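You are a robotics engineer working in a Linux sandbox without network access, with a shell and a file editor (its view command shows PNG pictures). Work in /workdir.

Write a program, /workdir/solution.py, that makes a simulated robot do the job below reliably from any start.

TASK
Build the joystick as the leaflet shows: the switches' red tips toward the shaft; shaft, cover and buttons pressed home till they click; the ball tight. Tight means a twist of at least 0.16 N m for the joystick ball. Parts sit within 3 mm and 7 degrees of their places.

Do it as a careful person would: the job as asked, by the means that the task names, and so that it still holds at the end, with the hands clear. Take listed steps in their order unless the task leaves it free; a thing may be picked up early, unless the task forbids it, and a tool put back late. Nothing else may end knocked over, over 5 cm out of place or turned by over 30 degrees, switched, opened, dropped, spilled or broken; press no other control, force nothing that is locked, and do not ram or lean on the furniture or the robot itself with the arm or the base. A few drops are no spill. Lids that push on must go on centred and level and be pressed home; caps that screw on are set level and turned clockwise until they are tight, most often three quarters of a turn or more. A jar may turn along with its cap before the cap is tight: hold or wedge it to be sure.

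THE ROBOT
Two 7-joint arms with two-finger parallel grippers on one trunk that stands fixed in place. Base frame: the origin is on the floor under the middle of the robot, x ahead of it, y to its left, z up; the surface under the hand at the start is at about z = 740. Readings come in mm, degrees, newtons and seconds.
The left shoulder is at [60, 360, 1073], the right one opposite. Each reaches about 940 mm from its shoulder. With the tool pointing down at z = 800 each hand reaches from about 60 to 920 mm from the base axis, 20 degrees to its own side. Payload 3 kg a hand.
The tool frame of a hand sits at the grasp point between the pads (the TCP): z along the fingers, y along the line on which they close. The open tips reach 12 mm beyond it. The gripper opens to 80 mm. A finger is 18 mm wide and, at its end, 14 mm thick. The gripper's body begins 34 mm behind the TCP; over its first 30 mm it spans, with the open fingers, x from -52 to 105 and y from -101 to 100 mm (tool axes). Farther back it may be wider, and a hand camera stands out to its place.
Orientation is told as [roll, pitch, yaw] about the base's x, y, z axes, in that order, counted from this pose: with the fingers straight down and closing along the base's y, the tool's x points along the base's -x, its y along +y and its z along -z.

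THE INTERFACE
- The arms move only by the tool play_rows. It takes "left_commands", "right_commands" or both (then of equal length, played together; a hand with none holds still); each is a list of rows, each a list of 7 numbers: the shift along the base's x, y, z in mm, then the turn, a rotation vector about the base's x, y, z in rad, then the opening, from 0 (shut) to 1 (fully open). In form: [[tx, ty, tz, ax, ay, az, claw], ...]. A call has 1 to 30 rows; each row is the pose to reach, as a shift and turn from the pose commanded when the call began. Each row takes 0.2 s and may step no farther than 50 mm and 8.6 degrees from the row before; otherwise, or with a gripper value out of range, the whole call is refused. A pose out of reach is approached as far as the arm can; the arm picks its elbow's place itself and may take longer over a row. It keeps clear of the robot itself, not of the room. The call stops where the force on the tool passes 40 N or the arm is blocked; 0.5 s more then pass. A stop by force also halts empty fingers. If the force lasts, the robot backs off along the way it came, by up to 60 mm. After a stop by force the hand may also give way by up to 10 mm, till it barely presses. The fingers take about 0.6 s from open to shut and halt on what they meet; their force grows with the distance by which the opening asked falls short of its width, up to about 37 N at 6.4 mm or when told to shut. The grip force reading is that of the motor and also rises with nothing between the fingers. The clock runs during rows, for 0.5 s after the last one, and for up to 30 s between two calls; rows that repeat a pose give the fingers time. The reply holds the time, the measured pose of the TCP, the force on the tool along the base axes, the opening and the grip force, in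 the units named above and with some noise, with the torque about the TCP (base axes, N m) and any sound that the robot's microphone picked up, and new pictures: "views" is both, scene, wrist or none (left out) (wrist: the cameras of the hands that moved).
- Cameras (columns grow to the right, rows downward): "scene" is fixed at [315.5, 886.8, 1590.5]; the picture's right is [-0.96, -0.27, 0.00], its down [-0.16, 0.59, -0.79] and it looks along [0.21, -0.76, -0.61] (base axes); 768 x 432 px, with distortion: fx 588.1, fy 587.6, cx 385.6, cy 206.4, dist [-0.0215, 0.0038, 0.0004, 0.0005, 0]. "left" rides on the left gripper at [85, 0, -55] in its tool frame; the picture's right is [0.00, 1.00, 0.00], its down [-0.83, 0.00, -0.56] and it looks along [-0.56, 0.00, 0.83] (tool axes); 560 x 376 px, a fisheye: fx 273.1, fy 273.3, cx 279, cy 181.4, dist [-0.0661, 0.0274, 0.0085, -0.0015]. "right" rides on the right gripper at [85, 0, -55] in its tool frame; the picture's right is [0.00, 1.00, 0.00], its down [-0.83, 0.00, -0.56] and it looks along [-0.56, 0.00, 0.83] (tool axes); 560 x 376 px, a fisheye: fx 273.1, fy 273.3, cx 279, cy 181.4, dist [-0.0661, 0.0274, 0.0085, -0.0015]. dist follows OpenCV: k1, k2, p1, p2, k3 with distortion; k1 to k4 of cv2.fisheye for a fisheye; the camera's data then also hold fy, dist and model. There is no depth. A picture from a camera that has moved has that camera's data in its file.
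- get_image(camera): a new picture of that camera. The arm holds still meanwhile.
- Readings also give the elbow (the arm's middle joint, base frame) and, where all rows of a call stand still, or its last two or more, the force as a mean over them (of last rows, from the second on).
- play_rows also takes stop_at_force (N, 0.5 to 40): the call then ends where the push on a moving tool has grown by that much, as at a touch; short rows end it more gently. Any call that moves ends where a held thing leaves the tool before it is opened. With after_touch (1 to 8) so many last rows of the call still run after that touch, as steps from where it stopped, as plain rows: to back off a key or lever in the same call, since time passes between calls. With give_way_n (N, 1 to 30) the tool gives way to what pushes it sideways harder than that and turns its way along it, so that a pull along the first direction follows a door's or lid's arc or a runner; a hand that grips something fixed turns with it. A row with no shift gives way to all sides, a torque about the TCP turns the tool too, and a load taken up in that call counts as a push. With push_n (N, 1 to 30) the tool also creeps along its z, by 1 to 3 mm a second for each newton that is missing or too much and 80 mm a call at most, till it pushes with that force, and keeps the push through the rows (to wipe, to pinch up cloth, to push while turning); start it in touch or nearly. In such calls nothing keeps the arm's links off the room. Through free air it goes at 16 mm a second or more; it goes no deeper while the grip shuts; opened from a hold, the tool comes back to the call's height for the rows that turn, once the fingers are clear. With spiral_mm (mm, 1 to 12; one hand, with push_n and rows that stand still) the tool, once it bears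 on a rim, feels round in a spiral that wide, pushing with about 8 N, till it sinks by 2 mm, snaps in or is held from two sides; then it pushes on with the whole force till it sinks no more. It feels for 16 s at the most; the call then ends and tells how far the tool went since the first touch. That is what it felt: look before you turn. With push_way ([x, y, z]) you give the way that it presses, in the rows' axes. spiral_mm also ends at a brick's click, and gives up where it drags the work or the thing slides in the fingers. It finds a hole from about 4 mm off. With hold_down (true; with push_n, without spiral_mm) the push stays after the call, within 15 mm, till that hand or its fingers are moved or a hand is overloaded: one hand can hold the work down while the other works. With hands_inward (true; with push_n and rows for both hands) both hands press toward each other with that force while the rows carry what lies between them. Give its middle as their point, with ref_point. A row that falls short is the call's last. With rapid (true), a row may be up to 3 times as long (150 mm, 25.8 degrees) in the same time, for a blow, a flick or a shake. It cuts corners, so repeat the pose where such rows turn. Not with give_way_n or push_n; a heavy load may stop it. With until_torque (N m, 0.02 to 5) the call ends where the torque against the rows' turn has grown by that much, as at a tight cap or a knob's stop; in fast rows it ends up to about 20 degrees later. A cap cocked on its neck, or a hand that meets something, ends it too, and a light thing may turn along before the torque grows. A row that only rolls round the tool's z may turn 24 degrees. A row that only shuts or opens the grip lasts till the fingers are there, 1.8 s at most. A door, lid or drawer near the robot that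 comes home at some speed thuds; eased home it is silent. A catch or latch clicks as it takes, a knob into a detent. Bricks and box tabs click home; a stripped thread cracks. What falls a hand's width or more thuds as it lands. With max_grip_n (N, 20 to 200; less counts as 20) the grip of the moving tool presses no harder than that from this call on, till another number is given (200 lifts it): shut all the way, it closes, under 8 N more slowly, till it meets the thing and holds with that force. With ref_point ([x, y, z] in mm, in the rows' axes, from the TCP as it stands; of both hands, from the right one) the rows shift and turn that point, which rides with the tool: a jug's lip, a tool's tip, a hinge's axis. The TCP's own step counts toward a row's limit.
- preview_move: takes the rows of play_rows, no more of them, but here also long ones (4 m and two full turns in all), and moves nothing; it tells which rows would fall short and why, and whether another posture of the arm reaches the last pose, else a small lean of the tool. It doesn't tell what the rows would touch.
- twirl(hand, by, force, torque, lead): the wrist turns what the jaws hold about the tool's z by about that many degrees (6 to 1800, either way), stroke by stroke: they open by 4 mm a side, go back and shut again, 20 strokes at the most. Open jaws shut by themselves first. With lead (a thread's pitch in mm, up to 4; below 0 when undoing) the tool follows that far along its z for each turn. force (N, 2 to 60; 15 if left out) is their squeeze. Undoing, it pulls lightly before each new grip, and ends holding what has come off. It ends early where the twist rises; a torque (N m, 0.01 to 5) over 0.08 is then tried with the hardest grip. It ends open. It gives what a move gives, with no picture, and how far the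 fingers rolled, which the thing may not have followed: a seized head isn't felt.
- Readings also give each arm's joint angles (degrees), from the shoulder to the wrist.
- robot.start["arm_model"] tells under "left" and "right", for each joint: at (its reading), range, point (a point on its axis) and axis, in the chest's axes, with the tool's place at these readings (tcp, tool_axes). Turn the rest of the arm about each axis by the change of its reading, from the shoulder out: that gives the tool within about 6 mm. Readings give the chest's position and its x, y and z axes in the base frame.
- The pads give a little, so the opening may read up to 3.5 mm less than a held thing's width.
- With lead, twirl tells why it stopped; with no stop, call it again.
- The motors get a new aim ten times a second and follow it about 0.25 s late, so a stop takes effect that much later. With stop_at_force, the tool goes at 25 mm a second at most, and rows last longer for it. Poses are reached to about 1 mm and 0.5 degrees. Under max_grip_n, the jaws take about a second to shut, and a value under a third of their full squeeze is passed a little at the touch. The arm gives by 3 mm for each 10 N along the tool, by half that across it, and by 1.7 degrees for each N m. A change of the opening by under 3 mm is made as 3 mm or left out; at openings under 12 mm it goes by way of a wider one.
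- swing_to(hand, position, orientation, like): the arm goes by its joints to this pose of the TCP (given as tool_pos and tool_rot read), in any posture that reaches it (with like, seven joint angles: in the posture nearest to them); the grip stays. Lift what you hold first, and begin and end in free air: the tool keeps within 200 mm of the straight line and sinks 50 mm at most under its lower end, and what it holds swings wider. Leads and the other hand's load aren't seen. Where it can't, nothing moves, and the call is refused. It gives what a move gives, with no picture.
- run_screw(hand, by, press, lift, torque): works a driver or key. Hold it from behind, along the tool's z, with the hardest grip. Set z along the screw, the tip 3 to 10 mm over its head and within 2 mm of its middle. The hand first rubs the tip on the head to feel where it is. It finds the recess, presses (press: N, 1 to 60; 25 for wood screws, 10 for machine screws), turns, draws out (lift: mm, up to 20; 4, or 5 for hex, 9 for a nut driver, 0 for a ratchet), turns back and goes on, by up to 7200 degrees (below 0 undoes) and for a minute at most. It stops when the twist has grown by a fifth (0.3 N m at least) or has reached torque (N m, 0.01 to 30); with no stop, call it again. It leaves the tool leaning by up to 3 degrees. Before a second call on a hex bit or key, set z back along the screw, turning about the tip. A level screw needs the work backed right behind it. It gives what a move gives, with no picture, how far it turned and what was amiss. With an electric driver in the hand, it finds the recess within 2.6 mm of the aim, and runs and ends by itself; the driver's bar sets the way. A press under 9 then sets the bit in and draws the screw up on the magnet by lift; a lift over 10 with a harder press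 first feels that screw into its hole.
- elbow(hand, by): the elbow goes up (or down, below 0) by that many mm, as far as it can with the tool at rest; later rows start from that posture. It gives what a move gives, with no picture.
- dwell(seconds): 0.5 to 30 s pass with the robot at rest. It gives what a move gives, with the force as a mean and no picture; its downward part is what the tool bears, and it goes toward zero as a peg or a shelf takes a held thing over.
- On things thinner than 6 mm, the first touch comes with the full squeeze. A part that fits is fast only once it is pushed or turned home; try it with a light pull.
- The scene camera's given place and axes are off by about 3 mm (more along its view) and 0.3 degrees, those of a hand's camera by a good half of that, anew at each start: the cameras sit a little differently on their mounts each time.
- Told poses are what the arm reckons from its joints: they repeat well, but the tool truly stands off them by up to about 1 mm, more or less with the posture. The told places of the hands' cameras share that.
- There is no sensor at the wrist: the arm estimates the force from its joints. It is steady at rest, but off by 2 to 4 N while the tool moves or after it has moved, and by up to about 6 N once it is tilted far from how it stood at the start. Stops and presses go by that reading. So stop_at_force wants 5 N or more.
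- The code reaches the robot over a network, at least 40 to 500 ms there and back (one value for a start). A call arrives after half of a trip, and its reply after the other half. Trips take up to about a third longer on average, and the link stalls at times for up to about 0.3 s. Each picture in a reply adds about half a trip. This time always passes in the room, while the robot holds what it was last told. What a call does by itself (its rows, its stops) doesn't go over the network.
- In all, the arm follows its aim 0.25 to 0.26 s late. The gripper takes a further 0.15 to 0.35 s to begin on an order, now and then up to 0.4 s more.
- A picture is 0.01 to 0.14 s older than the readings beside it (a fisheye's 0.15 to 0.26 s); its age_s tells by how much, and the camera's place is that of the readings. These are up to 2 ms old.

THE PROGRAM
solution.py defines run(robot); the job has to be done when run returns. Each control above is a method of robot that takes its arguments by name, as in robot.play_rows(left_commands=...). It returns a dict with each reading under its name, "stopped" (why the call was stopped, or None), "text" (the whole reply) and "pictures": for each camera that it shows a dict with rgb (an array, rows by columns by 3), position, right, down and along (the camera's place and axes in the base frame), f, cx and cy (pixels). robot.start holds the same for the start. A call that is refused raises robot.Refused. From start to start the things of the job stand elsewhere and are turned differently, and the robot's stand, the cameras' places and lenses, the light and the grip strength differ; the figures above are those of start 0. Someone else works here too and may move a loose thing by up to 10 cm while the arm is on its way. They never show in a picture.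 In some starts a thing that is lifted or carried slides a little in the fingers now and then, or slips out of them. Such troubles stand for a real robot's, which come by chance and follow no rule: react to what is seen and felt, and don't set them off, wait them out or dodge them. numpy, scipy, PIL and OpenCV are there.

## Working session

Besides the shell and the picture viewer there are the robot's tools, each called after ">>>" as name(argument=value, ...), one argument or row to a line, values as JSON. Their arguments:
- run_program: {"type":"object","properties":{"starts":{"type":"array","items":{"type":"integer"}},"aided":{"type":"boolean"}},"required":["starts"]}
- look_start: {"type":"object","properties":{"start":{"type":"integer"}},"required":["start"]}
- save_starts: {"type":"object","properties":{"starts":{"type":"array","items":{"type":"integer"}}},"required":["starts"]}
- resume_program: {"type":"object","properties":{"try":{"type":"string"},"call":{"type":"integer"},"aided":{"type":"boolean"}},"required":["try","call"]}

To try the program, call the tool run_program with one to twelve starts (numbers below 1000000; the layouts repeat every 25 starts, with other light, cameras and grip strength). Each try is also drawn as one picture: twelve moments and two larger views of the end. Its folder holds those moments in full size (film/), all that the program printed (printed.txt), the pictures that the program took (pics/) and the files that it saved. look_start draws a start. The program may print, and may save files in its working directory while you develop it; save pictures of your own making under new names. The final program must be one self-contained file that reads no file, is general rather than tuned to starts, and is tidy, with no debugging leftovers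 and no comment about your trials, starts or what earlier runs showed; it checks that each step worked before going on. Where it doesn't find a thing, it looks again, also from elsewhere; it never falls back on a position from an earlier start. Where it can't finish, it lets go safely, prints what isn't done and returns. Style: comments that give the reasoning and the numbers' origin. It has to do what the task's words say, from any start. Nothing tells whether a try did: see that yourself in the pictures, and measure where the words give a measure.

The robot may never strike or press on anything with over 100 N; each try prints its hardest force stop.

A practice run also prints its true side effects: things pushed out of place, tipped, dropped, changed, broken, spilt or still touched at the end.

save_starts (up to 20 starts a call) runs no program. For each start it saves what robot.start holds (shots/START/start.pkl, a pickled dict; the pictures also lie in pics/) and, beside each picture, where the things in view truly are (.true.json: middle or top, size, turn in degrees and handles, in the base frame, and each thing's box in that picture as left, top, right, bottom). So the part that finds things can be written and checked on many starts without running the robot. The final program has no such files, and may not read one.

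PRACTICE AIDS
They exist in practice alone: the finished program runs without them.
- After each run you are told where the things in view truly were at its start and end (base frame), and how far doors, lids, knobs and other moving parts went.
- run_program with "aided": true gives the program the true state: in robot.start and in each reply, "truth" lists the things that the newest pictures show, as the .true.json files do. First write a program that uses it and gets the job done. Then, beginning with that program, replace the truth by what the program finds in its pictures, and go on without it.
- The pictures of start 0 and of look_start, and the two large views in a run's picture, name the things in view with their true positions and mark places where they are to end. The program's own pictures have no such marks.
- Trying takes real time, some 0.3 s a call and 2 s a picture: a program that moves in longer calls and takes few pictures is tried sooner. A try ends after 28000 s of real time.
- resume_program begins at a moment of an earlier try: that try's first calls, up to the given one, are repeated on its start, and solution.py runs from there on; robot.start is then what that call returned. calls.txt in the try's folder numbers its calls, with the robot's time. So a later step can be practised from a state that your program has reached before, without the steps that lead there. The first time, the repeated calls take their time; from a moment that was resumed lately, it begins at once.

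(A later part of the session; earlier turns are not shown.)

```bash
cd /workdir; cat src/a_geometry.py src/b_parts.py
```

```text
"""Builds the joystick kit in the order of its leaflet.

The right hand does the assembly; the left one only fetches what the right cannot reach.
Every part is found in the hand cameras by fitting its edges, is measured again once it is
in the fingers, and is checked in its seat. Lengths are in mm, angles in degrees.
"""
from collections import namedtuple
from copy import copy
from dataclasses import dataclass, field
from functools import lru_cache

import cv2
import numpy as np
from scipy import ndimage
from scipy.spatial.transform import Rotation

# ------------------------------------------------------------------------------ geometry

X, Y, Z = np.eye(3)


def unit(v):
    return v / (np.linalg.norm(v, axis=-1, keepdims=True) + 1e-12)


def wrap(angle, period=360):
    return (angle + period / 2) % period - period / 2


def turn(axis, angle):
    return Rotation.from_rotvec(np.radians(angle) * np.asarray(axis, float)).as_matrix()


def bearing(v):
    return np.degrees(np.arctan2(v[1], v[0]))


def apart(a, b):
    """Distance of two points, seen from above."""
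    return np.hypot(a[0] - b[0], a[1] - b[1])


class Pose:
    """A rotation R and a position p. `a @ b` chains poses, `a @ points` maps points."""

    def __init__(self, R=np.eye(3), p=(0, 0, 0)):
        self.R, self.p = R, np.array(p, float)

    def __matmul__(self, other):
        if isinstance(other, Pose):
            return Pose(self.R @ other.R, self.R @ other.p + self.p)
        return np.asarray(other, float) @ self.R.T + self.p

    def __add__(self, shift):
        return Pose(self.R, self.p + shift)

    @property
    def inverse(self):
        return Pose(self.R.T, -self.p @ self.R)

    @property
    def yaw(self):
        return bearing(self.R[:, 0])

    @property
    def tilt(self):
        return np.degrees(np.arccos(np.clip(self.R[2, 2], -1, 1)))

    def stepped(self, step, about):
        """This pose shifted by step[:3] and turned by the rotation vector step[3:]."""
        Q = Rotation.from_rotvec(step[3:]).as_matrix()
        return Pose(Q @ self.R, Q @ (self.p - about) + about + step[:3])

    def step_to(self, other):
        return np.r_[other.p - self.p, Rotation.from_matrix(other.R @ self.R.T).as_rotvec()]


def upright(x=0, y=0, z=0, yaw=0):
    return Pose(turn(Z, yaw), (x, y, z))


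@dataclass
class Solid:
    """A box or a cylinder along z: half its size in x and y, and its span in z."""
    half: tuple
    span: tuple
    at: tuple = (0, 0)
    round: bool = False

    def hides(self, start, eye, grow=0.0):
        """Which of the lines of sight from `start` to `eye` pass through the solid."""
        o = start - (*self.at, sum(self.span) / 2)
        d = unit(eye - start) + 1e-9
        half = np.array([*self.half, (self.span[1] - self.span[0]) / 2]) + grow
        near, far = -o / d - half / abs(d), -o / d + half / abs(d)
        if self.round:
            a = d[:, 0] ** 2 + d[:, 1] ** 2
            middle = -(o[:, 0] * d[:, 0] + o[:, 1] * d[:, 1]) / a
            chord = middle ** 2 - (o[:, 0] ** 2 + o[:, 1] ** 2 - half[0] ** 2) / a
            chord = np.sign(chord) * np.sqrt(abs(chord))
            near[:, 0], far[:, 0] = middle - chord, middle + chord
        return far.min(1) > np.maximum(near.max(1), 0) + 0.5

    def skin(self, pitch):
        """Points on the surface, about `pitch` apart."""
        def spread(lo, hi):
            return np.linspace(lo, hi, int(np.ceil((hi - lo) / pitch)) + 1)
        x, y, z = np.meshgrid(spread(-self.half[0], self.half[0]),
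                              spread(-self.half[1], self.half[1]), spread(*self.span))
        outer = np.ones(x.shape, bool)
        outer[1:-1, 1:-1, 1:-1] = False
        x, y, z = x[outer], y[outer], z[outer]
        if self.round:
            squeeze = np.maximum(abs(x), abs(y)) / (np.hypot(x, y) + 1e-9)
            x, y = x * squeeze, y * squeeze
        return np.c_[x + self.at[0], y + self.at[1], z]


def box(half_x, half_y, z0, z1, x=0, y=0):
    return Solid((half_x, half_y), (z0, z1), (x, y))


def drum(r, z0, z1, x=0, y=0):
    return Solid((r, r), (z0, z1), (x, y), True)


def hand_solids(opening):
    """The gripper in its tool frame, from the data sheet and from the other hand's camera:
    finger tips, finger links, body, the drive behind it, the camera and the wrist."""
    fingers = [box(half_x, depth / 2, z0, z1, y=side * (opening + depth) / 2)
               for side in (-1, 1)
               for half_x, depth, z0, z1 in ((9.5, 14, -6, 12), (11, 21, -16, -6),
                                             (11, 27, -35, -16))]
    return fingers + [box(23, 103, -60, -34), box(32, 103, -130, -60),
                      box(14, 20, -82, -44, x=-41), box(22, 16, -85, -42, x=92),
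                      drum(50, -260, -130)]


# --------------------------------------------------------------------------- the kit's parts
# Sizes were measured on the kit with the hand cameras. A part's frame has its origin in the
# middle of its underside, and z up as it sits in the finished joystick.

# Colour mixes (R, G, B) that are high on a part and low on the mat and on the wooden top.
ANY = (0, 0, 0)  # no colour of its own: any change counts as an edge
WHITE, GREEN, DARK = (1, 0, 0), (0, 1, 0), (-0.6, -0.6, 0)
RED, YELLOW, BLUE = (0.8, -1, 0), (0.4, 0.4, -1.2), (-0.5, -0.7, 0.7)

# Ranges of log(R/G), log(B/G) and log(G), each less that of the mat in the same picture, so that
# neither the light nor a camera's colour cast counts.
COLOURS = {
    'mat': ((-0.13, 0.13), (-0.12, 0.13), (-9, 9)),
    'wood': ((0.13, 0.6), (-0.3, -0.03), (-9, 9)),
    'board': ((-9, -0.22), (-9, 0), (-9, 9)),
    'grey': ((0.12, 0.4), (0.04, 0.3), (-1.3, 9)),
    'cream': ((0.03, 0.4), (-0.05, 0.3), (-0.6, 9)),
    'black': ((0.1, 0.55), (-0.1, 0.35), (-9, -0.1)),
    'red': ((0.48, 9), (-0.5, 0.4), (-9, 9)),
    'yellow': ((0, 0.7), (-9, -0.24), (-9, 9)),
    'blue': ((-9, 0.3), (0.33, 9), (-9, 9)),
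}


def edge_rows(points, along, face_a, face_b, tone, crease):
    """Edge samples: place, direction, the normals of the two faces that meet there, the colour
    inside the outline, and whether the edge also shows where both faces are in view."""
    columns = (points, along, face_a, face_b, tone, [crease])
    return np.hstack([np.broadcast_to(c, (len(points), np.shape(c)[-1])) for c in columns])


def line(a, b, face_a, face_b, tone=ANY, crease=False, trim=1.5):
    a, b = np.array(a, float), np.array(b, float)
    length = np.linalg.norm(b - a)
    t = np.linspace(trim, length - trim, int(np.clip(length / 2, 3, 16)))
    return edge_rows(a + t[:, None] * unit(b - a), unit(b - a), face_a, face_b, tone, crease)


def frame(half_x, half_y, z, tone=ANY, crease=False, x=0, y=0, face=1, trim=1.5, wall=1):
    """The four edges of a box's top (face 1) or bottom (-1), or of a square hole (wall -1)."""
    middle = np.array([x, y, z])
    return np.vstack([line(middle + s * out * a - along * b, middle + s * out * a + along * b,
                           wall * s * out, face * Z, tone, crease, trim)
                      for out, along, a, b in ((X, Y, half_x, half_y), (Y, X, half_y, half_x))
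                      for s in (-1, 1)])


def rim(r, z, tone=ANY, crease=False, x=0, y=0, face=1, wall=1):
    """The edge of a cylinder's top (face 1) or bottom (-1), or of a bore (wall -1)."""
    a = np.linspace(0, 2 * np.pi, int(np.clip(3 * r, 16, 48)), endpoint=False)
    out = np.c_[np.cos(a), np.sin(a), 0 * a]
    return edge_rows(out * r + (x, y, z), np.cross(Z, out), wall * out, face * Z, tone, crease)


def dots(r, z, x=0, y=0):
    """Points in a circle on a level face, at which its colour is checked."""
    a = np.radians(np.arange(0, 360, 30))
    return np.c_[x + r * np.cos(a), y + r * np.sin(a), np.full(12, z + 0.5)]


def ring_edges(r, bore, height, tone):
    return [edges for z, face in ((height, 1), (0, -1))
            for edges in (rim(r, z, tone, face=face), rim(bore, z, ANY, True, face=face, wall=-1))]


@dataclass(eq=False)
class Kind:
    """What a part looks like and how much room it takes."""
    name: str
    solids: list
    edges: list
    # The patch of one colour by which the part is noticed: its place and radius, the mix of
    # logarithms of R, G and B in which it stands out, and half of how much it usually does.
    spot: tuple
    marks: list  # (colour, points on the part that have it)
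    flanks: list = field(default_factory=list)  # (radius, z0, z1, tone) of its round sides
    sphere: tuple = None  # (radius, z of the middle, tone)
    symmetry: float = 0  # it looks the same after this turn about z; 0: after any turn
    count: int = 1

    def __post_init__(self):
        self.edges = np.vstack(self.edges) if self.edges else np.zeros((0, 16))
        self.skin = np.vstack([solid.skin(3) for solid in self.solids])
        self.middle = (self.skin.min(0) + self.skin.max(0)) / 2
        self.radius = np.linalg.norm(self.skin[:, :2] - self.middle[:2], axis=1).max()

    def outline(self, eye):
        """The edges that show from `eye`, in the part's frame: place, direction, outward
        direction and tone."""
        sight = unit(eye - self.edges[:, :3])
        a, b = self.edges[:, 6:9], self.edges[:, 9:12]
        a_seen, b_seen = (np.sum(n * sight, 1) > 0.05 for n in (a, b))
        crease = a_seen & b_seen
        rows = np.c_[self.edges[:, :6], a + b, self.edges[:, 12:15] * ~crease[:, None]]
        rows = [rows[(a_seen ^ b_seen) | (crease & (self.edges[:, 15] > 0))]]
        level = np.hypot(eye[0], eye[1])
        for r, z0, z1, tone in self.flanks:
            if level > r + 0.3 * abs(eye[2]):
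                for side in (-1, 1):
                    out = turn(Z, bearing(eye) + side * np.degrees(np.arccos(r / level))) @ X
                    rows.append([[*(out * r + Z * z), *Z, *out, *tone]
                                 for z in np.linspace(z0 + 1, z1 - 1, int(min(12, (z1 - z0) / 2)))])
        if self.sphere:
            r, z, tone = self.sphere
            w, sink = unit(eye - Z * z), r / np.linalg.norm(eye - Z * z)
            u = unit(np.cross(w, (0.6, 0.8, 0.01)))
            a = np.linspace(0, 2 * np.pi, 48, endpoint=False)[:, None]
            across = u * np.cos(a) + np.cross(w, u) * np.sin(a)
            out = across * np.sqrt(1 - sink ** 2) + w * sink
            rows.append(np.c_[out * r + Z * z, np.cross(w, across), out, np.tile(tone, (48, 1))])
            rows = np.vstack(rows)
        else:
            rows = np.vstack(rows)
            start = rows[:, :3] + 0.3 * rows[:, 6:9] * (1, 1, 0) + 0.3 * unit(eye - rows[:, :3])
            rows = rows[~np.any([s.hides(start, eye, -0.3) for s in self.solids], 0)]
        return rows[:, :3], rows[:, 3:6], rows[:, 6:9], rows[:, 9:12]


# The base's frame is under its socket, with x toward the buttons' end.
BOARD_Z, BRACKET_Z, SOCKET_Z, SOCKET_OFFSET = 15.0, 18.6, 20.8, 24.5
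POCKET_R = 27.15  # from the socket to the middle of a switch's pocket


def bracket_edges():
    """The side walls of the four pockets: white on the green board."""
    rows = []
    for quarter in range(4):
        for side in (-1, 1):
            Q = turn(Z, 90 * quarter) @ np.diag([1, side, 1])
            for z, face in ((BRACKET_Z, Z), (BOARD_Z, -Z)):
                for a, b, out in (((18.9, 14.25), (35.4, 14.25), -Y), ((19.5, 16.6), (37.7, 16.6), Y),
                                  ((37.7, 10.5), (37.7, 16.6), X)):
                    rows.append(line(Q @ (*a, z), Q @ (*b, z), Q @ out, face, WHITE, trim=1))
    return rows


BASE = Kind('base', [box(76, 53, 0, BOARD_Z, x=SOCKET_OFFSET), drum(10.8, BOARD_Z, SOCKET_Z)],
            [*bracket_edges(), rim(10.8, SOCKET_Z, WHITE), rim(10.8, BOARD_Z, WHITE, face=-1),
             frame(5.2, 5.2, SOCKET_Z, WHITE, wall=-1, trim=1),
             frame(69.4, 45.3, BOARD_Z, GREEN, True, x=SOCKET_OFFSET, trim=6)],
            spot=((54, 0, BOARD_Z), 44, (-1, 1, 0), 0.3), marks=[('board', dots(20, BOARD_Z, 65))],
            symmetry=360)
# The red tip is on the switch's +y side.
SWITCH = Kind('switch', [box(14, 7.9, 0, 10.3), box(4, 1.7, 3, 8, y=9.6)],
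              [frame(14, 7.9, 10.3, ANY, True), frame(4, 1.7, 8, RED, y=9.6, trim=0.8)],
              spot=((0, 0, 10.3), 9, (0, -1, 1), 0.07),
              marks=[('grey', dots(5, 10.3)), ('red', dots(0.4, 7.7, y=9.8))], symmetry=360, count=4)
# From below: square foot, flange, rod, thread. The flange's underside is the origin.
SHAFT = Kind('shaft', [box(5, 5, -6.5, 0), drum(14, 0, 3.3), drum(4.5, 3.3, 49), drum(3, 49, 58)],
             [rim(14, 3.3, ANY, True)],
             flanks=[(4.5, 16, 48, ANY), (3, 51, 58, ANY)],
             spot=((0, 0, 3.3), 13, (0, -1, 1), 0.08), marks=[('grey', dots(10, 3.3))])
BUSH = Kind('bush', [drum(10.85, 0, 13.5)], ring_edges(10.85, 4.8, 13.5, RED),
            flanks=[(10.85, 0, 13.5, RED)], spot=((0, 0, 11), 11, (1, -1, 0), 0.3),
            marks=[('red', dots(8, 13.5))])
# The cover's frame is under its collar, with x toward the buttons' holes.
COVER_Z, COLLAR_Z, HOLES = 36.3, 47.0, ((66, 21), (66, -21))
COVER = Kind('cover', [box(76.2, 53.2, 0, COVER_Z, x=SOCKET_OFFSET), drum(20.8, COVER_Z, COLLAR_Z)],
             [frame(76.2, 53.2, COVER_Z, ANY, True, x=SOCKET_OFFSET, trim=8),
              rim(20.8, COLLAR_Z, DARK), rim(20.8, COVER_Z, DARK, face=-1),
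              rim(8.2, COLLAR_Z, ANY, True, wall=-1),
              *[rim(12, COVER_Z, ANY, True, x, y, wall=-1) for x, y in HOLES]],
             spot=((0, 0, 44), 21, (-0.5, -0.5, 0), 0.3),
             marks=[('cream', dots(36, COVER_Z)), ('cream', dots(20, COVER_Z, 66, 21))], symmetry=360)
BUTTON = Kind('button', [drum(11.6, 0, 18.5), drum(14.6, 18.5, 24), drum(11.4, 24, 27.5)],
              [rim(14.6, 24, YELLOW, True), rim(11.6, 0, YELLOW, face=-1)],
              flanks=[(11.6, 0, 16, YELLOW), (14.6, 18.5, 24, YELLOW)],
              spot=((0, 0, 22), 15, (0, 1, -1), 0.2), marks=[('yellow', dots(8, 27.5))], count=2)
WASHER = Kind('washer', [drum(18.95, 0, 3)], ring_edges(18.95, 5.05, 3, DARK),
              spot=((0, 0, 3), 19, (-0.5, -0.5, 0), 0.3), marks=[('black', dots(13, 3))])
SLEEVE = Kind('sleeve', [drum(7.9, 0, 12.3)], ring_edges(7.9, 5.1, 12.3, BLUE),
              flanks=[(7.9, 0, 12.3, BLUE)], spot=((0, 0, 10), 8, (-1, 0, 1), 0.25),
              marks=[('blue', dots(6.5, 12.3))])
BALL = Kind('ball', [drum(17.5, 0, 26), drum(13, 26, 33)], [], sphere=(17.2, 15.5, BLUE),
            spot=((0, 0, 15.5), 18, (-1, 0, 1), 0.4), marks=[('blue', dots(9, 33))])
# The wooden block holds the shaft in a pedestal at its origin and the washer on a ridge.
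BLOCK_Z, RIDGE_X = 11.0, 63.0
BLOCK = Kind('block', [box(22, 22, 0, BLOCK_Z), box(32, 21, 0, 3, x=53),
                       box(9, 20, 3, BLOCK_Z, x=RIDGE_X)],
             [frame(22, 22, BLOCK_Z, ANY, True, trim=5),
              *[line((25, 21 * s, 3), (84, 21 * s, 3), s * Y, Z, ANY, True) for s in (-1, 1)],
              line((84, -21, 3), (84, 21, 3), X, Z, ANY, True)],
             spot=((RIDGE_X, 0, BLOCK_Z + 3), 19, (-0.5, -0.5, 0), 0.3),
             marks=[('wood', dots(18.5, BLOCK_Z)), ('black', dots(13, BLOCK_Z + 3, RIDGE_X))],
             symmetry=360)


@dataclass(eq=False)
class Thing:
    kind: Kind
    pose: Pose
    score: float = 1.0  # the share of its edges that the pictures bear out
    seated: bool = False

    @property
    def middle(self):
        return self.pose @ self.kind.middle
```

```bash
cd /workdir; cat src/h_job.py
```

```text
# --------------------------------------------------------------------------------- the job

TABLE_GUESS = 740  # from the data sheet; the true height is felt with the finger tips
BALL_TORQUE = 0.3  # N m. The task asks for 0.16, and the wrist's reading is off by up to 0.1.

# The right elbow swings out by up to 130 mm as the hand turns, and drifts, and there is a wall on
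# that side. So before each part the arm takes up a posture with its elbow tucked in. These joint
# angles come from the arm model.
REST, TUCKED = Pose(facing(45), (600, -250, 950)), (40, 10.5, -29, 125.5, 8, 45, -39)

# Camera places over the base's middle, and the hand's lean there.
SURVEY = ([((-120, y, 310), 20) for y in (240, 90, -80, -230)]
          + [((-20, y, 280), 2) for y in (-150, 0, 150)])


class Job:
    def __init__(self, robot):
        self.robot = robot
        self.left, self.right = Arm(robot, 'left'), Arm(robot, 'right')
        self.bench = None
        self.done = []

    # ---- getting about

    def travel(self, arm, goal):
        other = self.left if arm is self.right else self.right
        if apart(other.aim.p, other.parking.p) > 20:
            for pose in route(self.bench, other, other.parking):
                other.move(pose)
        for pose in route(self.bench, arm, goal):
            arm.move(pose)

    def tuck_elbow(self):
        self.travel(self.right, REST)
        self.right.swing(REST, TUCKED)

    def look_from(self, camera, lean):
        """A picture from high above the table."""
        arm, R = self.right, facing(0, lean)
        arm.move(arm.within_reach(Pose(R, camera - R @ CAMERA)))
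        return arm.look()

    def look_down(self, arm, tool, height):
        """A picture of the place that `tool` is over, from `height` above that pose. The hand
        steps aside so that the camera looks down steeply: then a fault in height matters little."""
        aside = unit(tool.R[:, 0] * (1, 1, 0)) * np.clip(40 - (tool.R @ CAMERA)[:2] @ unit(tool.R[:2, 0]), -45, 0)
        self.travel(arm, clear_above(self.bench, arm, arm.within_reach(tool + aside + Z * height)))
        return arm.look()

    # ---- finding

    def find_base(self):
        for camera in ((480, -180, 1120), (520, 50, 1120), (620, -250, 1100), (420, -330, 1120)):
            found = notice(self.look_from(np.array(camera), 12), [BASE], TABLE_GUESS)
            if found:
                return max(found, key=lambda thing: thing.score)
        raise Trouble('the base is not to be seen')

    def set_up(self):
        """Finds the base, the camera's true place on the hand, the parts and the table's height."""
        arm = self.right
        self.left.move(self.left.parking)
        arm.move(REST)
        arm.swing(REST, TUCKED)
        base = self.find_base()
        views, heading = [], bearing(base.pose.p - arm.shoulder)
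        for yaw in (-100, -10, 80, 170):
            R = facing(heading + yaw)
            pose = arm.within_reach(Pose(R, base.pose.p + Z * 115 + R @ (-45, 0, 0)))
            if not views:
                arm.move(pose + Z * 60)
            arm.move(pose)
            views.append(arm.look())
        arm.mount, pose = calibrate(views, base.pose)
        self.bench = Bench(Thing(BASE, pose, seated=True))
        self.survey()
        rise = self.feel_board() - BOARD_Z - self.bench.table
        self.bench.table += rise
        for thing in self.bench.things:
            thing.pose += Z * rise
        arm.mount, self.bench.base.pose = calibrate(views, self.bench.base.pose)

    def feel_board(self):
        """The height of the base's board, by touching its bare end."""
        arm, obstacles = self.right, Obstacles(self.bench)
        spot = self.bench.base.pose @ (62, 0, BOARD_Z + 12)
        tools = [Pose(facing(yaw), spot) for yaw in EVERY_15]
        tool = max((tool for tool in tools if arm.reaches(tool)),
                   key=lambda tool: obstacles.hand_room(tool + Z * 6, 0) + comfort(arm, tool))
        arm.set_opening(0)
        self.travel(arm, tool + Z * 25)
        if not arm.lower(tool + Z * -20, force=6, step=1.6):
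            raise Trouble('the base is not where it was seen')
        return arm.tool.p[2] - 12

    def survey(self):
        """Looks over the whole table, and finds all loose parts anew."""
        bench, arm = self.bench, self.right
        arm.move(Pose(arm.aim.R, (*arm.aim.p[:2], max(arm.aim.p[2], bench.table + 200))))
        arm.set_opening(WIDE)
        middle = bench.base.middle * (1, 1, 0) + Z * bench.table
        views = [self.look_from(middle + place, lean) for place, lean in SURVEY]
        built = [thing for thing in bench.things if thing.seated]
        kinds = [kind for kind in LOOSE_KINDS if sum(t.kind is kind for t in built) < kind.count]
        bench.things = choose(identify(views, kinds, bench.table), built)
        bench.map_clutter(views)

    def find_again(self, views, thing, reaches=(7, 5, 3, 2, 1.5)):
        """Fits a part close up, where it was last seen."""
        others = [other for other in self.bench.things
                  if other is not thing and apart(other.middle, thing.middle) < 150]
        seen = refit(views, thing, 0.5, reaches, others)
        trace('again', seen, thing)
        if seen.score < SURE:
            raise Trouble(f'the {thing.kind.name} is no longer where it was')
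        thing.pose = seen.pose

    # ---- taking

    def pick(self, grasp):
        arm, thing, grip, bench = grasp.arm, grasp.thing, grasp.grip, self.bench
        blocks = bench.loose(BLOCK) if thing.kind in (SHAFT, WASHER) else []
        views = [self.look_down(arm, thing.pose @ grasp.hand, 75)]
        arm.set_opening(grip.opening)
        self.find_again(views, thing)
        self.travel(arm, thing.pose @ grasp.hand + Z * (thing.kind.skin[:, 2].max() - grip.height + 12 + 25))
        views.append(arm.look())
        self.find_again(views, thing, (4, 3, 2, 1.5))
        tool = thing.pose @ grasp.hand
        for block in blocks:
            # The shaft's square foot is out of sight, but its hole is square with the block.
            self.find_again(views, block)
            thing.pose = upright(*thing.pose.p, block.pose.yaw)
        arm.move(Pose(tool.R, (*tool.p[:2], arm.aim.p[2])))
        if arm.lower(tool, step=4):
            raise Trouble(f'the fingers met something on their way to the {thing.kind.name}')
        arm.set_opening(0)
        if abs(arm.width - grip.width) > 2.5:
            arm.set_opening(grip.opening)
            raise Trouble(f'the fingers did not close on the {thing.kind.name} as they should')
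        held = arm.tool.inverse @ thing.pose
        # Closing, the fingers draw the part to their middle and square its flats with themselves.
        if thing.kind.symmetry:
            held.R = grasp.hand.inverse.R
        held.p[1] = 0
        arm.held = Thing(thing.kind, held)
        bench.things.remove(thing)
        self.check_held(arm, arm.look())

    def check_held(self, arm, view):
        held = arm.held
        pose = view.tool @ held.pose
        view = copy(view)
        view.held = []
        axes = np.c_[np.cross(view.tool.R[:, 1], Z), view.tool.R[:, 1], Z]
        seen = fit([view], held.kind, pose, (2, 0.5, 2), (0.5, 3, 2 * bool(held.kind.symmetry)), axes=axes)
        trace('held', seen, Thing(held.kind, pose), axes)

    def let_go(self, arm, opening):
        """Opens the fingers and rises clear of the part, which is returned."""
        thing = Thing(arm.held.kind, arm.tool @ arm.held.pose)
        arm.held = None
        arm.set_opening(opening)
        self.bench.things.append(thing)
        top = (thing.pose @ thing.kind.skin)[:, 2].max()
        arm.move(arm.aim + Z * max(top + 25 - arm.aim.p[2], 15))
        return thing

    def put_down(self, arm, pose, grip):
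        tool = pose @ arm.held.pose.inverse
        self.travel(arm, tool + Z * 10)
        arm.lower(tool + Z * -4, force=6, step=2)
        thing = self.let_go(arm, release_opening(grip))
        thing.pose = upright(*thing.pose.p[:2], self.bench.table, thing.pose.yaw)

    def fetch(self, thing):
        """Moves a part to where the right hand can take it properly. Returns whether it could."""
        for arm, grip in ((a, g) for g in [GRIPS[thing.kind]] + [SIDE_GRIP] * (thing.kind is SWITCH)
                          for a in (self.right, self.left)):
            for grasp in grasps(self.bench, arm, thing, grip)[:3]:
                place = free_place(self.bench, arm, thing, grasp.hand.inverse, grip, self.right)
                if place:
                    trace('fetch', arm.side, thing, grasp.lean, place.p)
                    self.pick(grasp)
                    self.put_down(arm, place, grip)
                    return True
        return False

    def gather(self):
        """Small parts far behind the base can be reached only with the hand leaning over it, so
        they are brought nearer while the base is still flat. The tall ones go first."""
        for kind in (BALL, BUTTON, BUSH, SLEEVE):
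            for thing in self.bench.loose(kind):
                tool = Pose(facing(0), thing.pose.p + Z * GRIPS[kind].height)
                if max(arm.spare_reach(tool) for arm in (self.left, self.right)) < 5:
                    self.fetch(thing)

    def choose_grasp(self, seat):
        """How the right hand is to take a part for the seat. It is fetched first if need be."""
        for _ in range(3):
            things = self.bench.loose(seat.kind)
            if not things:
                raise Trouble(f'no loose {seat.kind.name} is to be seen')
            options = [direct_grasp(self.bench, self.right, thing, seat) for thing in things]
            if any(options):
                return max(filter(None, options), key=lambda grasp: grasp.merit)
            if not any(self.fetch(thing) for thing in things):
                break
            self.tuck_elbow()
        raise Trouble(f'there is no way to get at the {seat.kind.name}')

    # ---- seating

    def track_base(self, views):
        """Fits the base again, or the cover once that is on: a touch may have shifted it."""
        bench = self.bench
        anchor = next((t for t in bench.things if t.kind is COVER and t.seated), bench.base)
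        others = [thing for thing in bench.things if thing.seated and thing not in (anchor, bench.base)]
        seen = refit(views, anchor, 0.3, (6, 4, 3, 2, 1.5), others)
        trace('base', seen, anchor)
        if seen.score > SURE:
            bench.move_base(seen.pose @ anchor.pose.inverse @ bench.base.pose)

    def feel_in(self, seat, home):
        """Lowers the part into its seat, where the hand is at `home`. Returns whether it went in."""
        arm, aim = self.right, home

        def is_in():
            trace('gap', arm.tool.p - home.p)
            return arm.tool.p[2] - home.p[2] < seat.short + 1.9

        arm.move(home + Z * (seat.entry + 3))
        for _ in range(3):
            arm.lower(aim + Z * -3, step=2)
            if is_in():
                return True
            # The hand lands up to 1 mm off its aim, which is more than the play of the fits.
            miss = (arm.tool.p - home.p) * (1, 1, 0)
            if np.linalg.norm(miss) < 0.3:
                break
            aim = aim + -0.7 * miss
            arm.move(Pose(aim.R, (*aim.p[:2], arm.tool.p[2] + 3)))
        arm.lower(aim + Z * -3, step=2)
        if is_in():
            return True
        arm.play([arm.aim] * 3, push_n=10, spiral_mm=2.5, push_way=[0, 0, -1])
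        arm.aim = arm.tool
        return is_in()

    def insert(self, seat):
        arm, bench = self.right, self.bench
        grasp = self.choose_grasp(seat)

        def tool(height):
            held = arm.held.pose if arm.held else grasp.hand.inverse
            return bench.base.pose @ seat.pose @ upright(z=height, yaw=grasp.turn) @ held.inverse

        # Seen from the posture in which the part will go in, the arm's own faults cancel out.
        views = [self.look_down(arm, tool(0), 60)]
        self.track_base(views)
        self.pick(grasp)
        clicks = arm.clicks
        for _ in range(3):
            self.travel(arm, tool(seat.entry + 8))
            views.append(arm.look())
            self.track_base(views)
            self.check_held(arm, views[-1])
            if self.feel_in(seat, tool(0)):
                break
            arm.move(Pose(arm.aim.R, (*arm.aim.p[:2], tool(seat.entry + 10).p[2])))
            views = [self.look_down(arm, tool(seat.entry), 35)]
            self.track_base(views)
        else:
            raise Trouble(f'the {seat.name} does not go in')
        if seat.clicks:
            arm.press(28)
            trace('pressed', arm.tool.p - tool(0).p, arm.clicks - clicks)
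        if seat.kind is BALL:
            self.screw_on()
        thing = self.let_go(arm, release_opening(GRIPS[seat.kind]))
        thing.pose, thing.seated = bench.base.pose @ seat.pose, True
        views = [self.look_down(arm, Pose(arm.aim.R, tool0(arm, thing)), 70)]
        self.track_base(views)
        others = [other for other in bench.things if other.seated and other is not thing]
        trace('seated', refit(views, thing, 0, others=others), thing)

    def screw_on(self):
        arm = self.right
        for _ in range(6):
            arm.note(self.robot.twirl(hand=arm.side, by=720, force=20, torque=BALL_TORQUE, lead=1.0))
            arm.aim, arm.opening = arm.tool, arm.width
            if arm.reply['stopped']:
                break

    def install(self, seat):
        for _ in range(3):
            try:
                self.tuck_elbow()
                self.insert(seat)
                self.done.append(seat)
                return
            except Trouble as trouble:
                print(f'{seat.name}: {trouble}')
                for arm in (self.left, self.right):
                    if arm.held and arm.width < 4:
                        arm.held = None
                    if arm.held:
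                        raise
                    arm.move(arm.aim + Z * max(0, self.bench.table + 130 - arm.aim.p[2]))
                self.tuck_elbow()
                self.survey()
        raise Trouble(f'the {seat.name} could not be fitted')

    def build(self):
        self.set_up()
        self.gather()
        for seat in SEATS:
            self.install(seat)
        self.travel(self.right, self.right.parking)


def tool0(arm, thing):
    return thing.pose.p + Z * GRIPS[thing.kind].height


def run(robot):
    job = Job(robot)
    try:
        job.build()
        print('The joystick is built.')
    except Trouble as trouble:
        print(f'Stopped: {trouble}. Not done:', ', '.join(s.name for s in SEATS if s not in job.done))
```

```bash
cd /workdir; cat src/c_vision.py src/d_finding.py
```

```text
# -------------------------------------------------------------------------------- seeing

LENS_CIRCLE = 270  # px from the picture's middle; the fisheye's corners are black
EDGE_CONTRAST = 0.018  # least change per px, as a share of the brightness, that is an edge

# Edges as found in a view: their places, by how many px each moves per mm, how many px off and
# how clearly it was found, and the share of them that is in view.
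Edges = namedtuple('Edges', 'points gain miss clear share')


def shade(rgb):
    """log(R/G), log(B/G) and log(G); the 8 keeps the grain of dark pixels from counting."""
    return np.log(rgb + 8) @ np.float32([[1, 0, 0], [-1, -1, 1], [0, 1, 0]])


def sample(image, uv, how=cv2.INTER_LINEAR):
    return cv2.remap(image, uv.astype(np.float32), None, how, borderMode=cv2.BORDER_REPLICATE)


class View:
    """One picture of a hand camera, with what hides things in it."""

    def __init__(self, picture, mount, tool, opening, held=None):
        self.rgb = picture['rgb'].astype(np.float32)
        # Blur mixes light, not grey values: undoing much of the gamma keeps edges in their place.
        self.light = 128 * (self.rgb / 128) ** 1.5
        u, _, vt = np.linalg.svd(np.array([picture[k] for k in ('right', 'down', 'along')]).T)
        self.told = Pose(u @ vt, picture['position'])
        self.pose = self.told @ mount
        self.focal = np.array([picture['f'], picture['fy']])
        self.centre = np.array([picture['cx'], picture['cy']])
        self.dist = picture['dist']
        self.tool = tool
        self.hand = hand_solids(opening)[:7]
        self.held = [Thing(held.kind, tool @ held.pose)] if held else []
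        # The mat is the one large thing of a dull green: green exceeds red by a tenth or so.
        shades = shade(self.rgb[::4, ::4].reshape(-1, 3))
        mat = shades[(shades[:, 0] > -0.35) & (shades[:, 0] < -0.02) & (shades[:, 1] < -0.1)]
        self.mat = np.median(mat, 0) if len(mat) > 200 else np.array([-0.14, -0.28, 4.8])

    def stretch(self, angle):
        return 1 + angle ** 2 * np.polyval(self.dist[::-1], angle ** 2)

    def pixels(self, points):
        q = (points - self.pose.p) @ self.pose.R
        r = np.hypot(q[..., 0], q[..., 1]) + 1e-9
        angle = np.minimum(np.arctan2(r, q[..., 2]), 1.4)
        return q[..., :2] * (angle * self.stretch(angle) / r)[..., None] * self.focal + self.centre

    def colours(self, points):
        uv = self.pixels(points)
        return sample(self.rgb, uv) if uv.ndim == 3 else sample(self.rgb, uv[None])[0]

    def has_colour(self, rgb, *names):
        shades = shade(rgb) - self.mat
        return np.any([np.all((shades > low) & (shades < high), axis=-1)
                       for low, high in (np.array(COLOURS[name]).T for name in names)], 0)

    def shows(self, points, others=()):
        """Which points are in the picture, and behind neither the hand nor one of `others`."""
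        uv = self.pixels(points)
        seen = ((np.linalg.norm(uv - self.centre, axis=1) < LENS_CIRCLE)
                & np.all((uv > 4) & (uv < np.array(self.rgb.shape[1::-1]) - 5), axis=1))
        for pose, solids, grow in [(self.tool, self.hand, 1.5),
                                   *[(t.pose, t.kind.solids, 0.4) for t in (*others, *self.held)]]:
            start, eye = pose.inverse @ points[seen], pose.inverse @ self.pose.p
            seen[seen] = ~np.any([s.hides(start, eye, grow) for s in solids], 0)
        return seen

    def outline(self, kind, pose):
        """A part's edges: their places, pixels, outward normals in the picture, and tones."""
        points, along, out, tones = kind.outline(pose.inverse @ self.pose.p)
        points = pose @ points
        uv = self.pixels(points)
        normal = unit(self.pixels(points + 0.1 * along @ pose.R.T) - uv)[:, ::-1] * (1, -1)
        outward = self.pixels(points + 0.1 * out @ pose.R.T) - uv
        return points, uv, normal * np.sign(np.sum(normal * outward, 1))[:, None], tones

    def measure(self, kind, pose, reach, others=()):
        """Looks for each of a part's edges within `reach` px of where the pose puts it."""
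        points, uv, normal, tones = self.outline(kind, pose)
        seen = self.shows(points, others)
        if not seen.any():
            return Edges(np.zeros((0, 3)), np.zeros((0, 3)), np.zeros(0), np.zeros(0), 0.0)
        points, uv, normal, tones = points[seen], uv[seen], normal[seen], tones[seen]
        steps = np.arange(-reach - 2, reach + 2.01, 0.25)
        across = uv[:, None] + steps[:, None] * normal[:, None]
        along = normal[:, None, ::-1] * (1, -1)
        profile = np.mean([sample(self.light, across + k * along, cv2.INTER_CUBIC)
                           for k in (-0.7, 0, 0.7)], 0)
        slope = 4 * ndimage.gaussian_filter1d(profile, 2, axis=1, order=1)
        strength = edge_strength(-slope, tones[:, None]) / (profile.mean((1, 2))[:, None] + 30)
        # Of two edges of like strength, the one nearer to where the model has it wins.
        peak = np.argmax((strength * (1 - 0.3 * abs(steps) / reach))[:, 8:-8], axis=1) + 8
        rows = np.arange(len(peak))
        peak += np.sign(strength[rows, peak + 1] - strength[rows, peak - 1]).astype(int) * (
            strength[rows, peak] < np.maximum(strength[rows, peak - 1], strength[rows, peak + 1]))
        before, top, after = (strength[rows, peak + k] for k in (-1, 0, 1))
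        miss = steps[peak] + 0.125 * np.clip(
            (before - after) / np.minimum(before - 2 * top + after, -1e-9), -2, 2)
        clear = (top >= np.maximum(before, after)) * np.clip(top / EDGE_CONTRAST - 1, 0, 1)
        gain = np.stack([np.sum((self.pixels(points + 0.1 * axis) - uv) * normal, 1) * 10
                         for axis in (X, Y, Z)], axis=1)
        return Edges(points, gain, miss, clear, seen.mean())


def edge_strength(change, tones):
    """How much of a change in colour, outside to inside, speaks for an edge of these tones."""
    return np.where(tones.any(-1), np.einsum('...k,...k', change, tones.astype(np.float32)),
                    np.sqrt(np.einsum('...k,...k', change, change) / 3))


def robust_step(rows, miss, clear, reach, spread, offset):
    """A Gauss-Newton step that discounts stray edges. `spread` is how far each unknown may lie
    from its first guess (0: it is known), and `offset` how far it has gone already."""
    free = spread > 0
    rows, prior = rows[:, free], 1 / spread[free] ** 2
    step = np.zeros(free.sum())
    for _ in range(4):
        # Neighbouring samples of an edge share their errors, so each counts as good to 1 px.
        weight = clear / (1 + ((miss - rows @ step) / (0.3 * reach)) ** 2)
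        step = np.linalg.solve(rows.T * weight @ rows + np.diag(prior),
                               rows.T @ (weight * miss) - prior * offset[free])
    full = np.zeros(len(spread))
    full[free] = step
    return full


def fit(views, kind, pose, shift=(8, 8, 0), twist=(0, 0, 10), reaches=(4, 3, 2, 1.5), others=(),
        axes=np.eye(3)):
    """Moves a part's model onto its edges in the views, by about `shift` along `axes` and
    `twist` about them at the most. Returns the part with its score."""
    spread = np.r_[shift, np.radians(twist)]
    offset = np.zeros(6)
    for reach in reaches:
        found = [view.measure(kind, pose, reach, others) for view in views]
        points, gain, miss, clear = map(np.concatenate, list(zip(*found))[:4])
        if len(points) < 8 or max(edges.share for edges in found) < 0.25:
            return Thing(kind, pose, 0.0)
        middle = pose @ kind.middle
        rows = np.c_[gain @ axes, np.cross(points - middle, gain) @ axes]
        step = robust_step(rows, miss, clear, reach, spread, offset)
        offset += step
        pose = pose.stepped(np.r_[axes @ step[:3], axes @ step[3:]], middle)
    agreement = np.mean(clear * (abs(miss - rows @ step) < 1))
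    return Thing(kind, pose, agreement * colour_match(views, Thing(kind, pose), others))


def colour_match(views, thing, others=()):
    """1 if the part has its colours at three quarters of its marks or more, else less."""
    match = 1.0
    for name, points in thing.kind.marks:
        points = thing.pose @ points
        hits = np.concatenate([view.has_colour(view.colours(points), name)
                               [view.shows(points, [thing, *others])] for view in views])
        # A mark that is out of sight counts for a little less than one that is borne out.
        match = min(match, hits.mean() / 0.75 if len(hits) else 0.9)
    return match


def calibrate(views, base):
    """Finds how the camera truly sits on its mount. A fault of the mount turns along with the
    hand and the base does not, so views of the base from several sides tell them apart. That
    leaves out the height, which is why the base's height has to be known."""
    spread = np.r_[5, 5, 0, 0, 0, 0.1, 2, 2, 2, np.radians([0.25] * 3)]
    mount, offset = Pose(), np.zeros(12)
    for reach in (6, 5, 4, 3, 2, 1.5, 1.5):
        rows, misses, clears = [], [], []
        for view in views:
            view.pose = view.told @ mount
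            points, gain, miss, clear = view.measure(BASE, base, reach)[:4]
            rows.append(np.c_[gain, np.cross(points - base.p, gain), -gain @ view.pose.R,
                              -np.cross(points - view.pose.p, gain) @ view.pose.R])
            misses.append(miss)
            clears.append(clear)
        step = robust_step(np.vstack(rows), np.concatenate(misses), np.concatenate(clears),
                           reach, spread, offset)
        offset += step
        base = base.stepped(step[:6], base.p)
        mount = mount @ Pose().stepped(step[6:], np.zeros(3))
    for view in views:
        view.pose = view.told @ mount
    return mount, base


def search(view, kind, pose, pivot, span):
    """The best of a coarse grid of turns about the vertical through `pivot` and of shifts of up
    to `span`: a start from which the fit finds its way."""
    px_per_mm = view.focal[0] / np.linalg.norm(pivot - view.pose.p)
    blur = 2.5  # px to either side of an edge at which its colours are compared
    grid = np.arange(-span, span + 0.1, span / np.ceil(span * px_per_mm / blur))
    shifts = np.array([(x, y, 0) for x in grid for y in grid])
    reach = kind.radius + apart(kind.middle, kind.spot[0])
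    turns = np.arange(0, kind.symmetry or 1, min(12, np.degrees(2 * blur / px_per_mm / reach)))
    best = (-np.inf, pose)
    for angle in turns:
        turned = pose.stepped(np.r_[0, 0, 0, Z * np.radians(angle)], pivot)
        points, uv, normal, tones = view.outline(kind, turned)
        uv = uv + (view.pixels(pivot + shifts) - view.pixels(pivot))[:, None]
        inside, outside = (sample(view.rgb, uv + side * blur * normal) for side in (-1, 1))
        contrast = edge_strength(inside - outside, tones) / (inside[..., 1] + outside[..., 1] + 60)
        merit = np.clip(contrast * 10, -0.5, 1).mean(1)
        if merit.max() > best[0]:
            best = (merit.max(), turned + shifts[merit.argmax()])
    return best[1]


class TopView:
    """A view redrawn as a map of a level plane."""
    CELL = 2.0

    def __init__(self, view, z, xs, ys, others=()):
        self.view = view
        self.points = np.stack([*np.meshgrid(xs, ys, indexing='ij'),
                                np.full((len(xs), len(ys)), z)], axis=-1)
        self.rgb = view.colours(self.points)
        coarse = self.points[::2, ::2]
        seen = view.shows(coarse.reshape(-1, 3), others).reshape(coarse.shape[:2])
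        self.seen = np.kron(ndimage.binary_erosion(seen), np.ones((2, 2), bool))[:len(xs), :len(ys)]

    def spots(self, radius, mix, least):
        """Places where a disc stands out from the ring round it, the clearest first."""
        cells = radius / self.CELL
        r = np.hypot(*np.ogrid[-int(1.5 * cells + 1):int(1.5 * cells + 1) + 1,
                               -int(1.5 * cells + 1):int(1.5 * cells + 1) + 1])
        tone, seen = np.log(self.rgb + 8) @ np.float32(mix), self.seen.astype(np.float32)
        means, known = [], self.seen
        for patch in (r < 0.9 * cells, (r > 1.15 * cells) & (r < 1.5 * cells + 1)):
            patch = np.float32(patch / patch.sum())
            share = cv2.filter2D(seen, -1, patch, borderType=cv2.BORDER_CONSTANT)
            means.append(cv2.filter2D(tone * seen, -1, patch, borderType=cv2.BORDER_CONSTANT)
                         / (share + 1e-6))
            known = known & (share > 0.6)
        merit = (means[0] - means[1]) * known
        peaks = (merit > least) & (merit == ndimage.maximum_filter(merit, int(2 * cells) | 1))
        return self.points[peaks][np.argsort(-merit[peaks])]


# ------------------------------------------------------------------------------- finding

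LOOSE_KINDS = (COVER, BLOCK, SHAFT, WASHER, BALL, BUTTON, BUSH, SLEEVE, SWITCH)
SURE = 0.45  # the score from which a part counts as found


def top_view(view, z):
    """A level plane as far as the camera looks down on it at more than about 35 degrees."""
    size = 1.3 * (view.pose.p[2] - z)
    middle = view.pose.p + 0.3 * size * view.pose.R[:, 2]
    return TopView(view, z, *(c + np.arange(-size, size, TopView.CELL) for c in middle[:2]))


def rest_heights(kind, table):
    return [table + BLOCK_Z] if kind in (SHAFT, WASHER) else [table]


def refit(views, thing, lift=0.0, reaches=(4, 3, 2, 1.5), others=()):
    """Fits a part that rests where it is: it may have shifted and turned. Rounded edges seem
    up to `lift` off their height; the fit allows for that, but the part keeps its height."""
    seen = fit(views, thing.kind, thing.pose, (8, 8, lift), (0, 0, 10 * bool(thing.kind.symmetry)),
               reaches, others)
    seen.pose = Pose(seen.pose.R, (*seen.pose.p[:2], thing.pose.p[2]))
    return seen


def could_be(view, guess, pivot):
    """A quick test that spares the search: each of the part's colours shows near `pivot`."""
    for name, points in guess.kind.marks:
        size = np.linalg.norm(guess.pose @ points - pivot, axis=1).max() + 4
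        x, y = np.meshgrid(*[np.linspace(-size, size, 25)] * 2)
        near = view.colours(pivot + np.stack([x, y, 0 * x], -1))
        if view.has_colour(near, name).sum() < 3:
            return False
    return True


def notice(view, kinds, table):
    """Everything in one view that looks like a part of these kinds."""
    top, found = top_view(view, table + 12), []
    for kind in kinds:
        spot, radius, mix, least = kind.spot
        for place in top.spots(radius, mix, least):
            for z in rest_heights(kind, table):
                ray = place - view.pose.p
                pivot = view.pose.p + ray * (z + spot[2] - view.pose.p[2]) / ray[2]
                guess = Thing(kind, Pose(p=pivot - spot))
                if not could_be(view, guess, pivot):
                    continue
                start = search(view, kind, guess.pose, pivot, 3 + radius / 4)
                # A switch's outline is nearly the same both ways round; its tip's colour decides.
                for angle in (0, np.pi) if kind is SWITCH else (0,):
                    guess.pose = start.stepped(np.r_[0, 0, 0, Z * angle], pivot)
                    found.append(refit([view], guess, reaches=(3, 2, 1.5)))
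    return [thing for thing in found if thing.score > SURE]


def identify(views, kinds, table):
    """The parts that hold up in all the views, the likeliest first. Printed pictures of parts,
    as on the leaflet, don't: they are not at the height of the table, so they seem to wander."""
    things = []
    for guess in sorted((t for v in views for t in notice(v, kinds, table)), key=lambda t: -t.score):
        if not any(t.kind is guess.kind and apart(t.middle, guess.middle) < 5
                   and abs(wrap(t.pose.yaw - guess.pose.yaw)) < 20 for t in things):
            things.append(refit(views, guess, reaches=(3, 2, 2)))
    return sorted((t for t in things if t.score > 0.7 * SURE), key=lambda t: -t.score)



def choose(candidates, present):
    """The likeliest of the candidates: as many of each kind as the kit has, and none where
    something else is. The shaft and the washer stand on the block, so they may overlap it."""
    chosen = list(present)
    for thing in candidates:
        rivals = [other for other in chosen
                  if BLOCK not in (thing.kind, other.kind) or {thing.kind, other.kind}.isdisjoint({SHAFT, WASHER})]
        if (thing.score > SURE and sum(t.kind is thing.kind for t in chosen) < thing.kind.count
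                and not any(overlap(thing, other) for other in rivals)):
            chosen.append(thing)
    return chosen


def overlap(a, b):
    """Whether the middle of one part lies over or under the other."""
    return any(solid.hides(two.pose.inverse @ (one.middle - 200 * Z)[None],
                           two.pose.inverse @ (one.middle + 200 * Z), 2)[0]
               for one, two in ((a, b), (b, a)) for solid in two.kind.solids)
```

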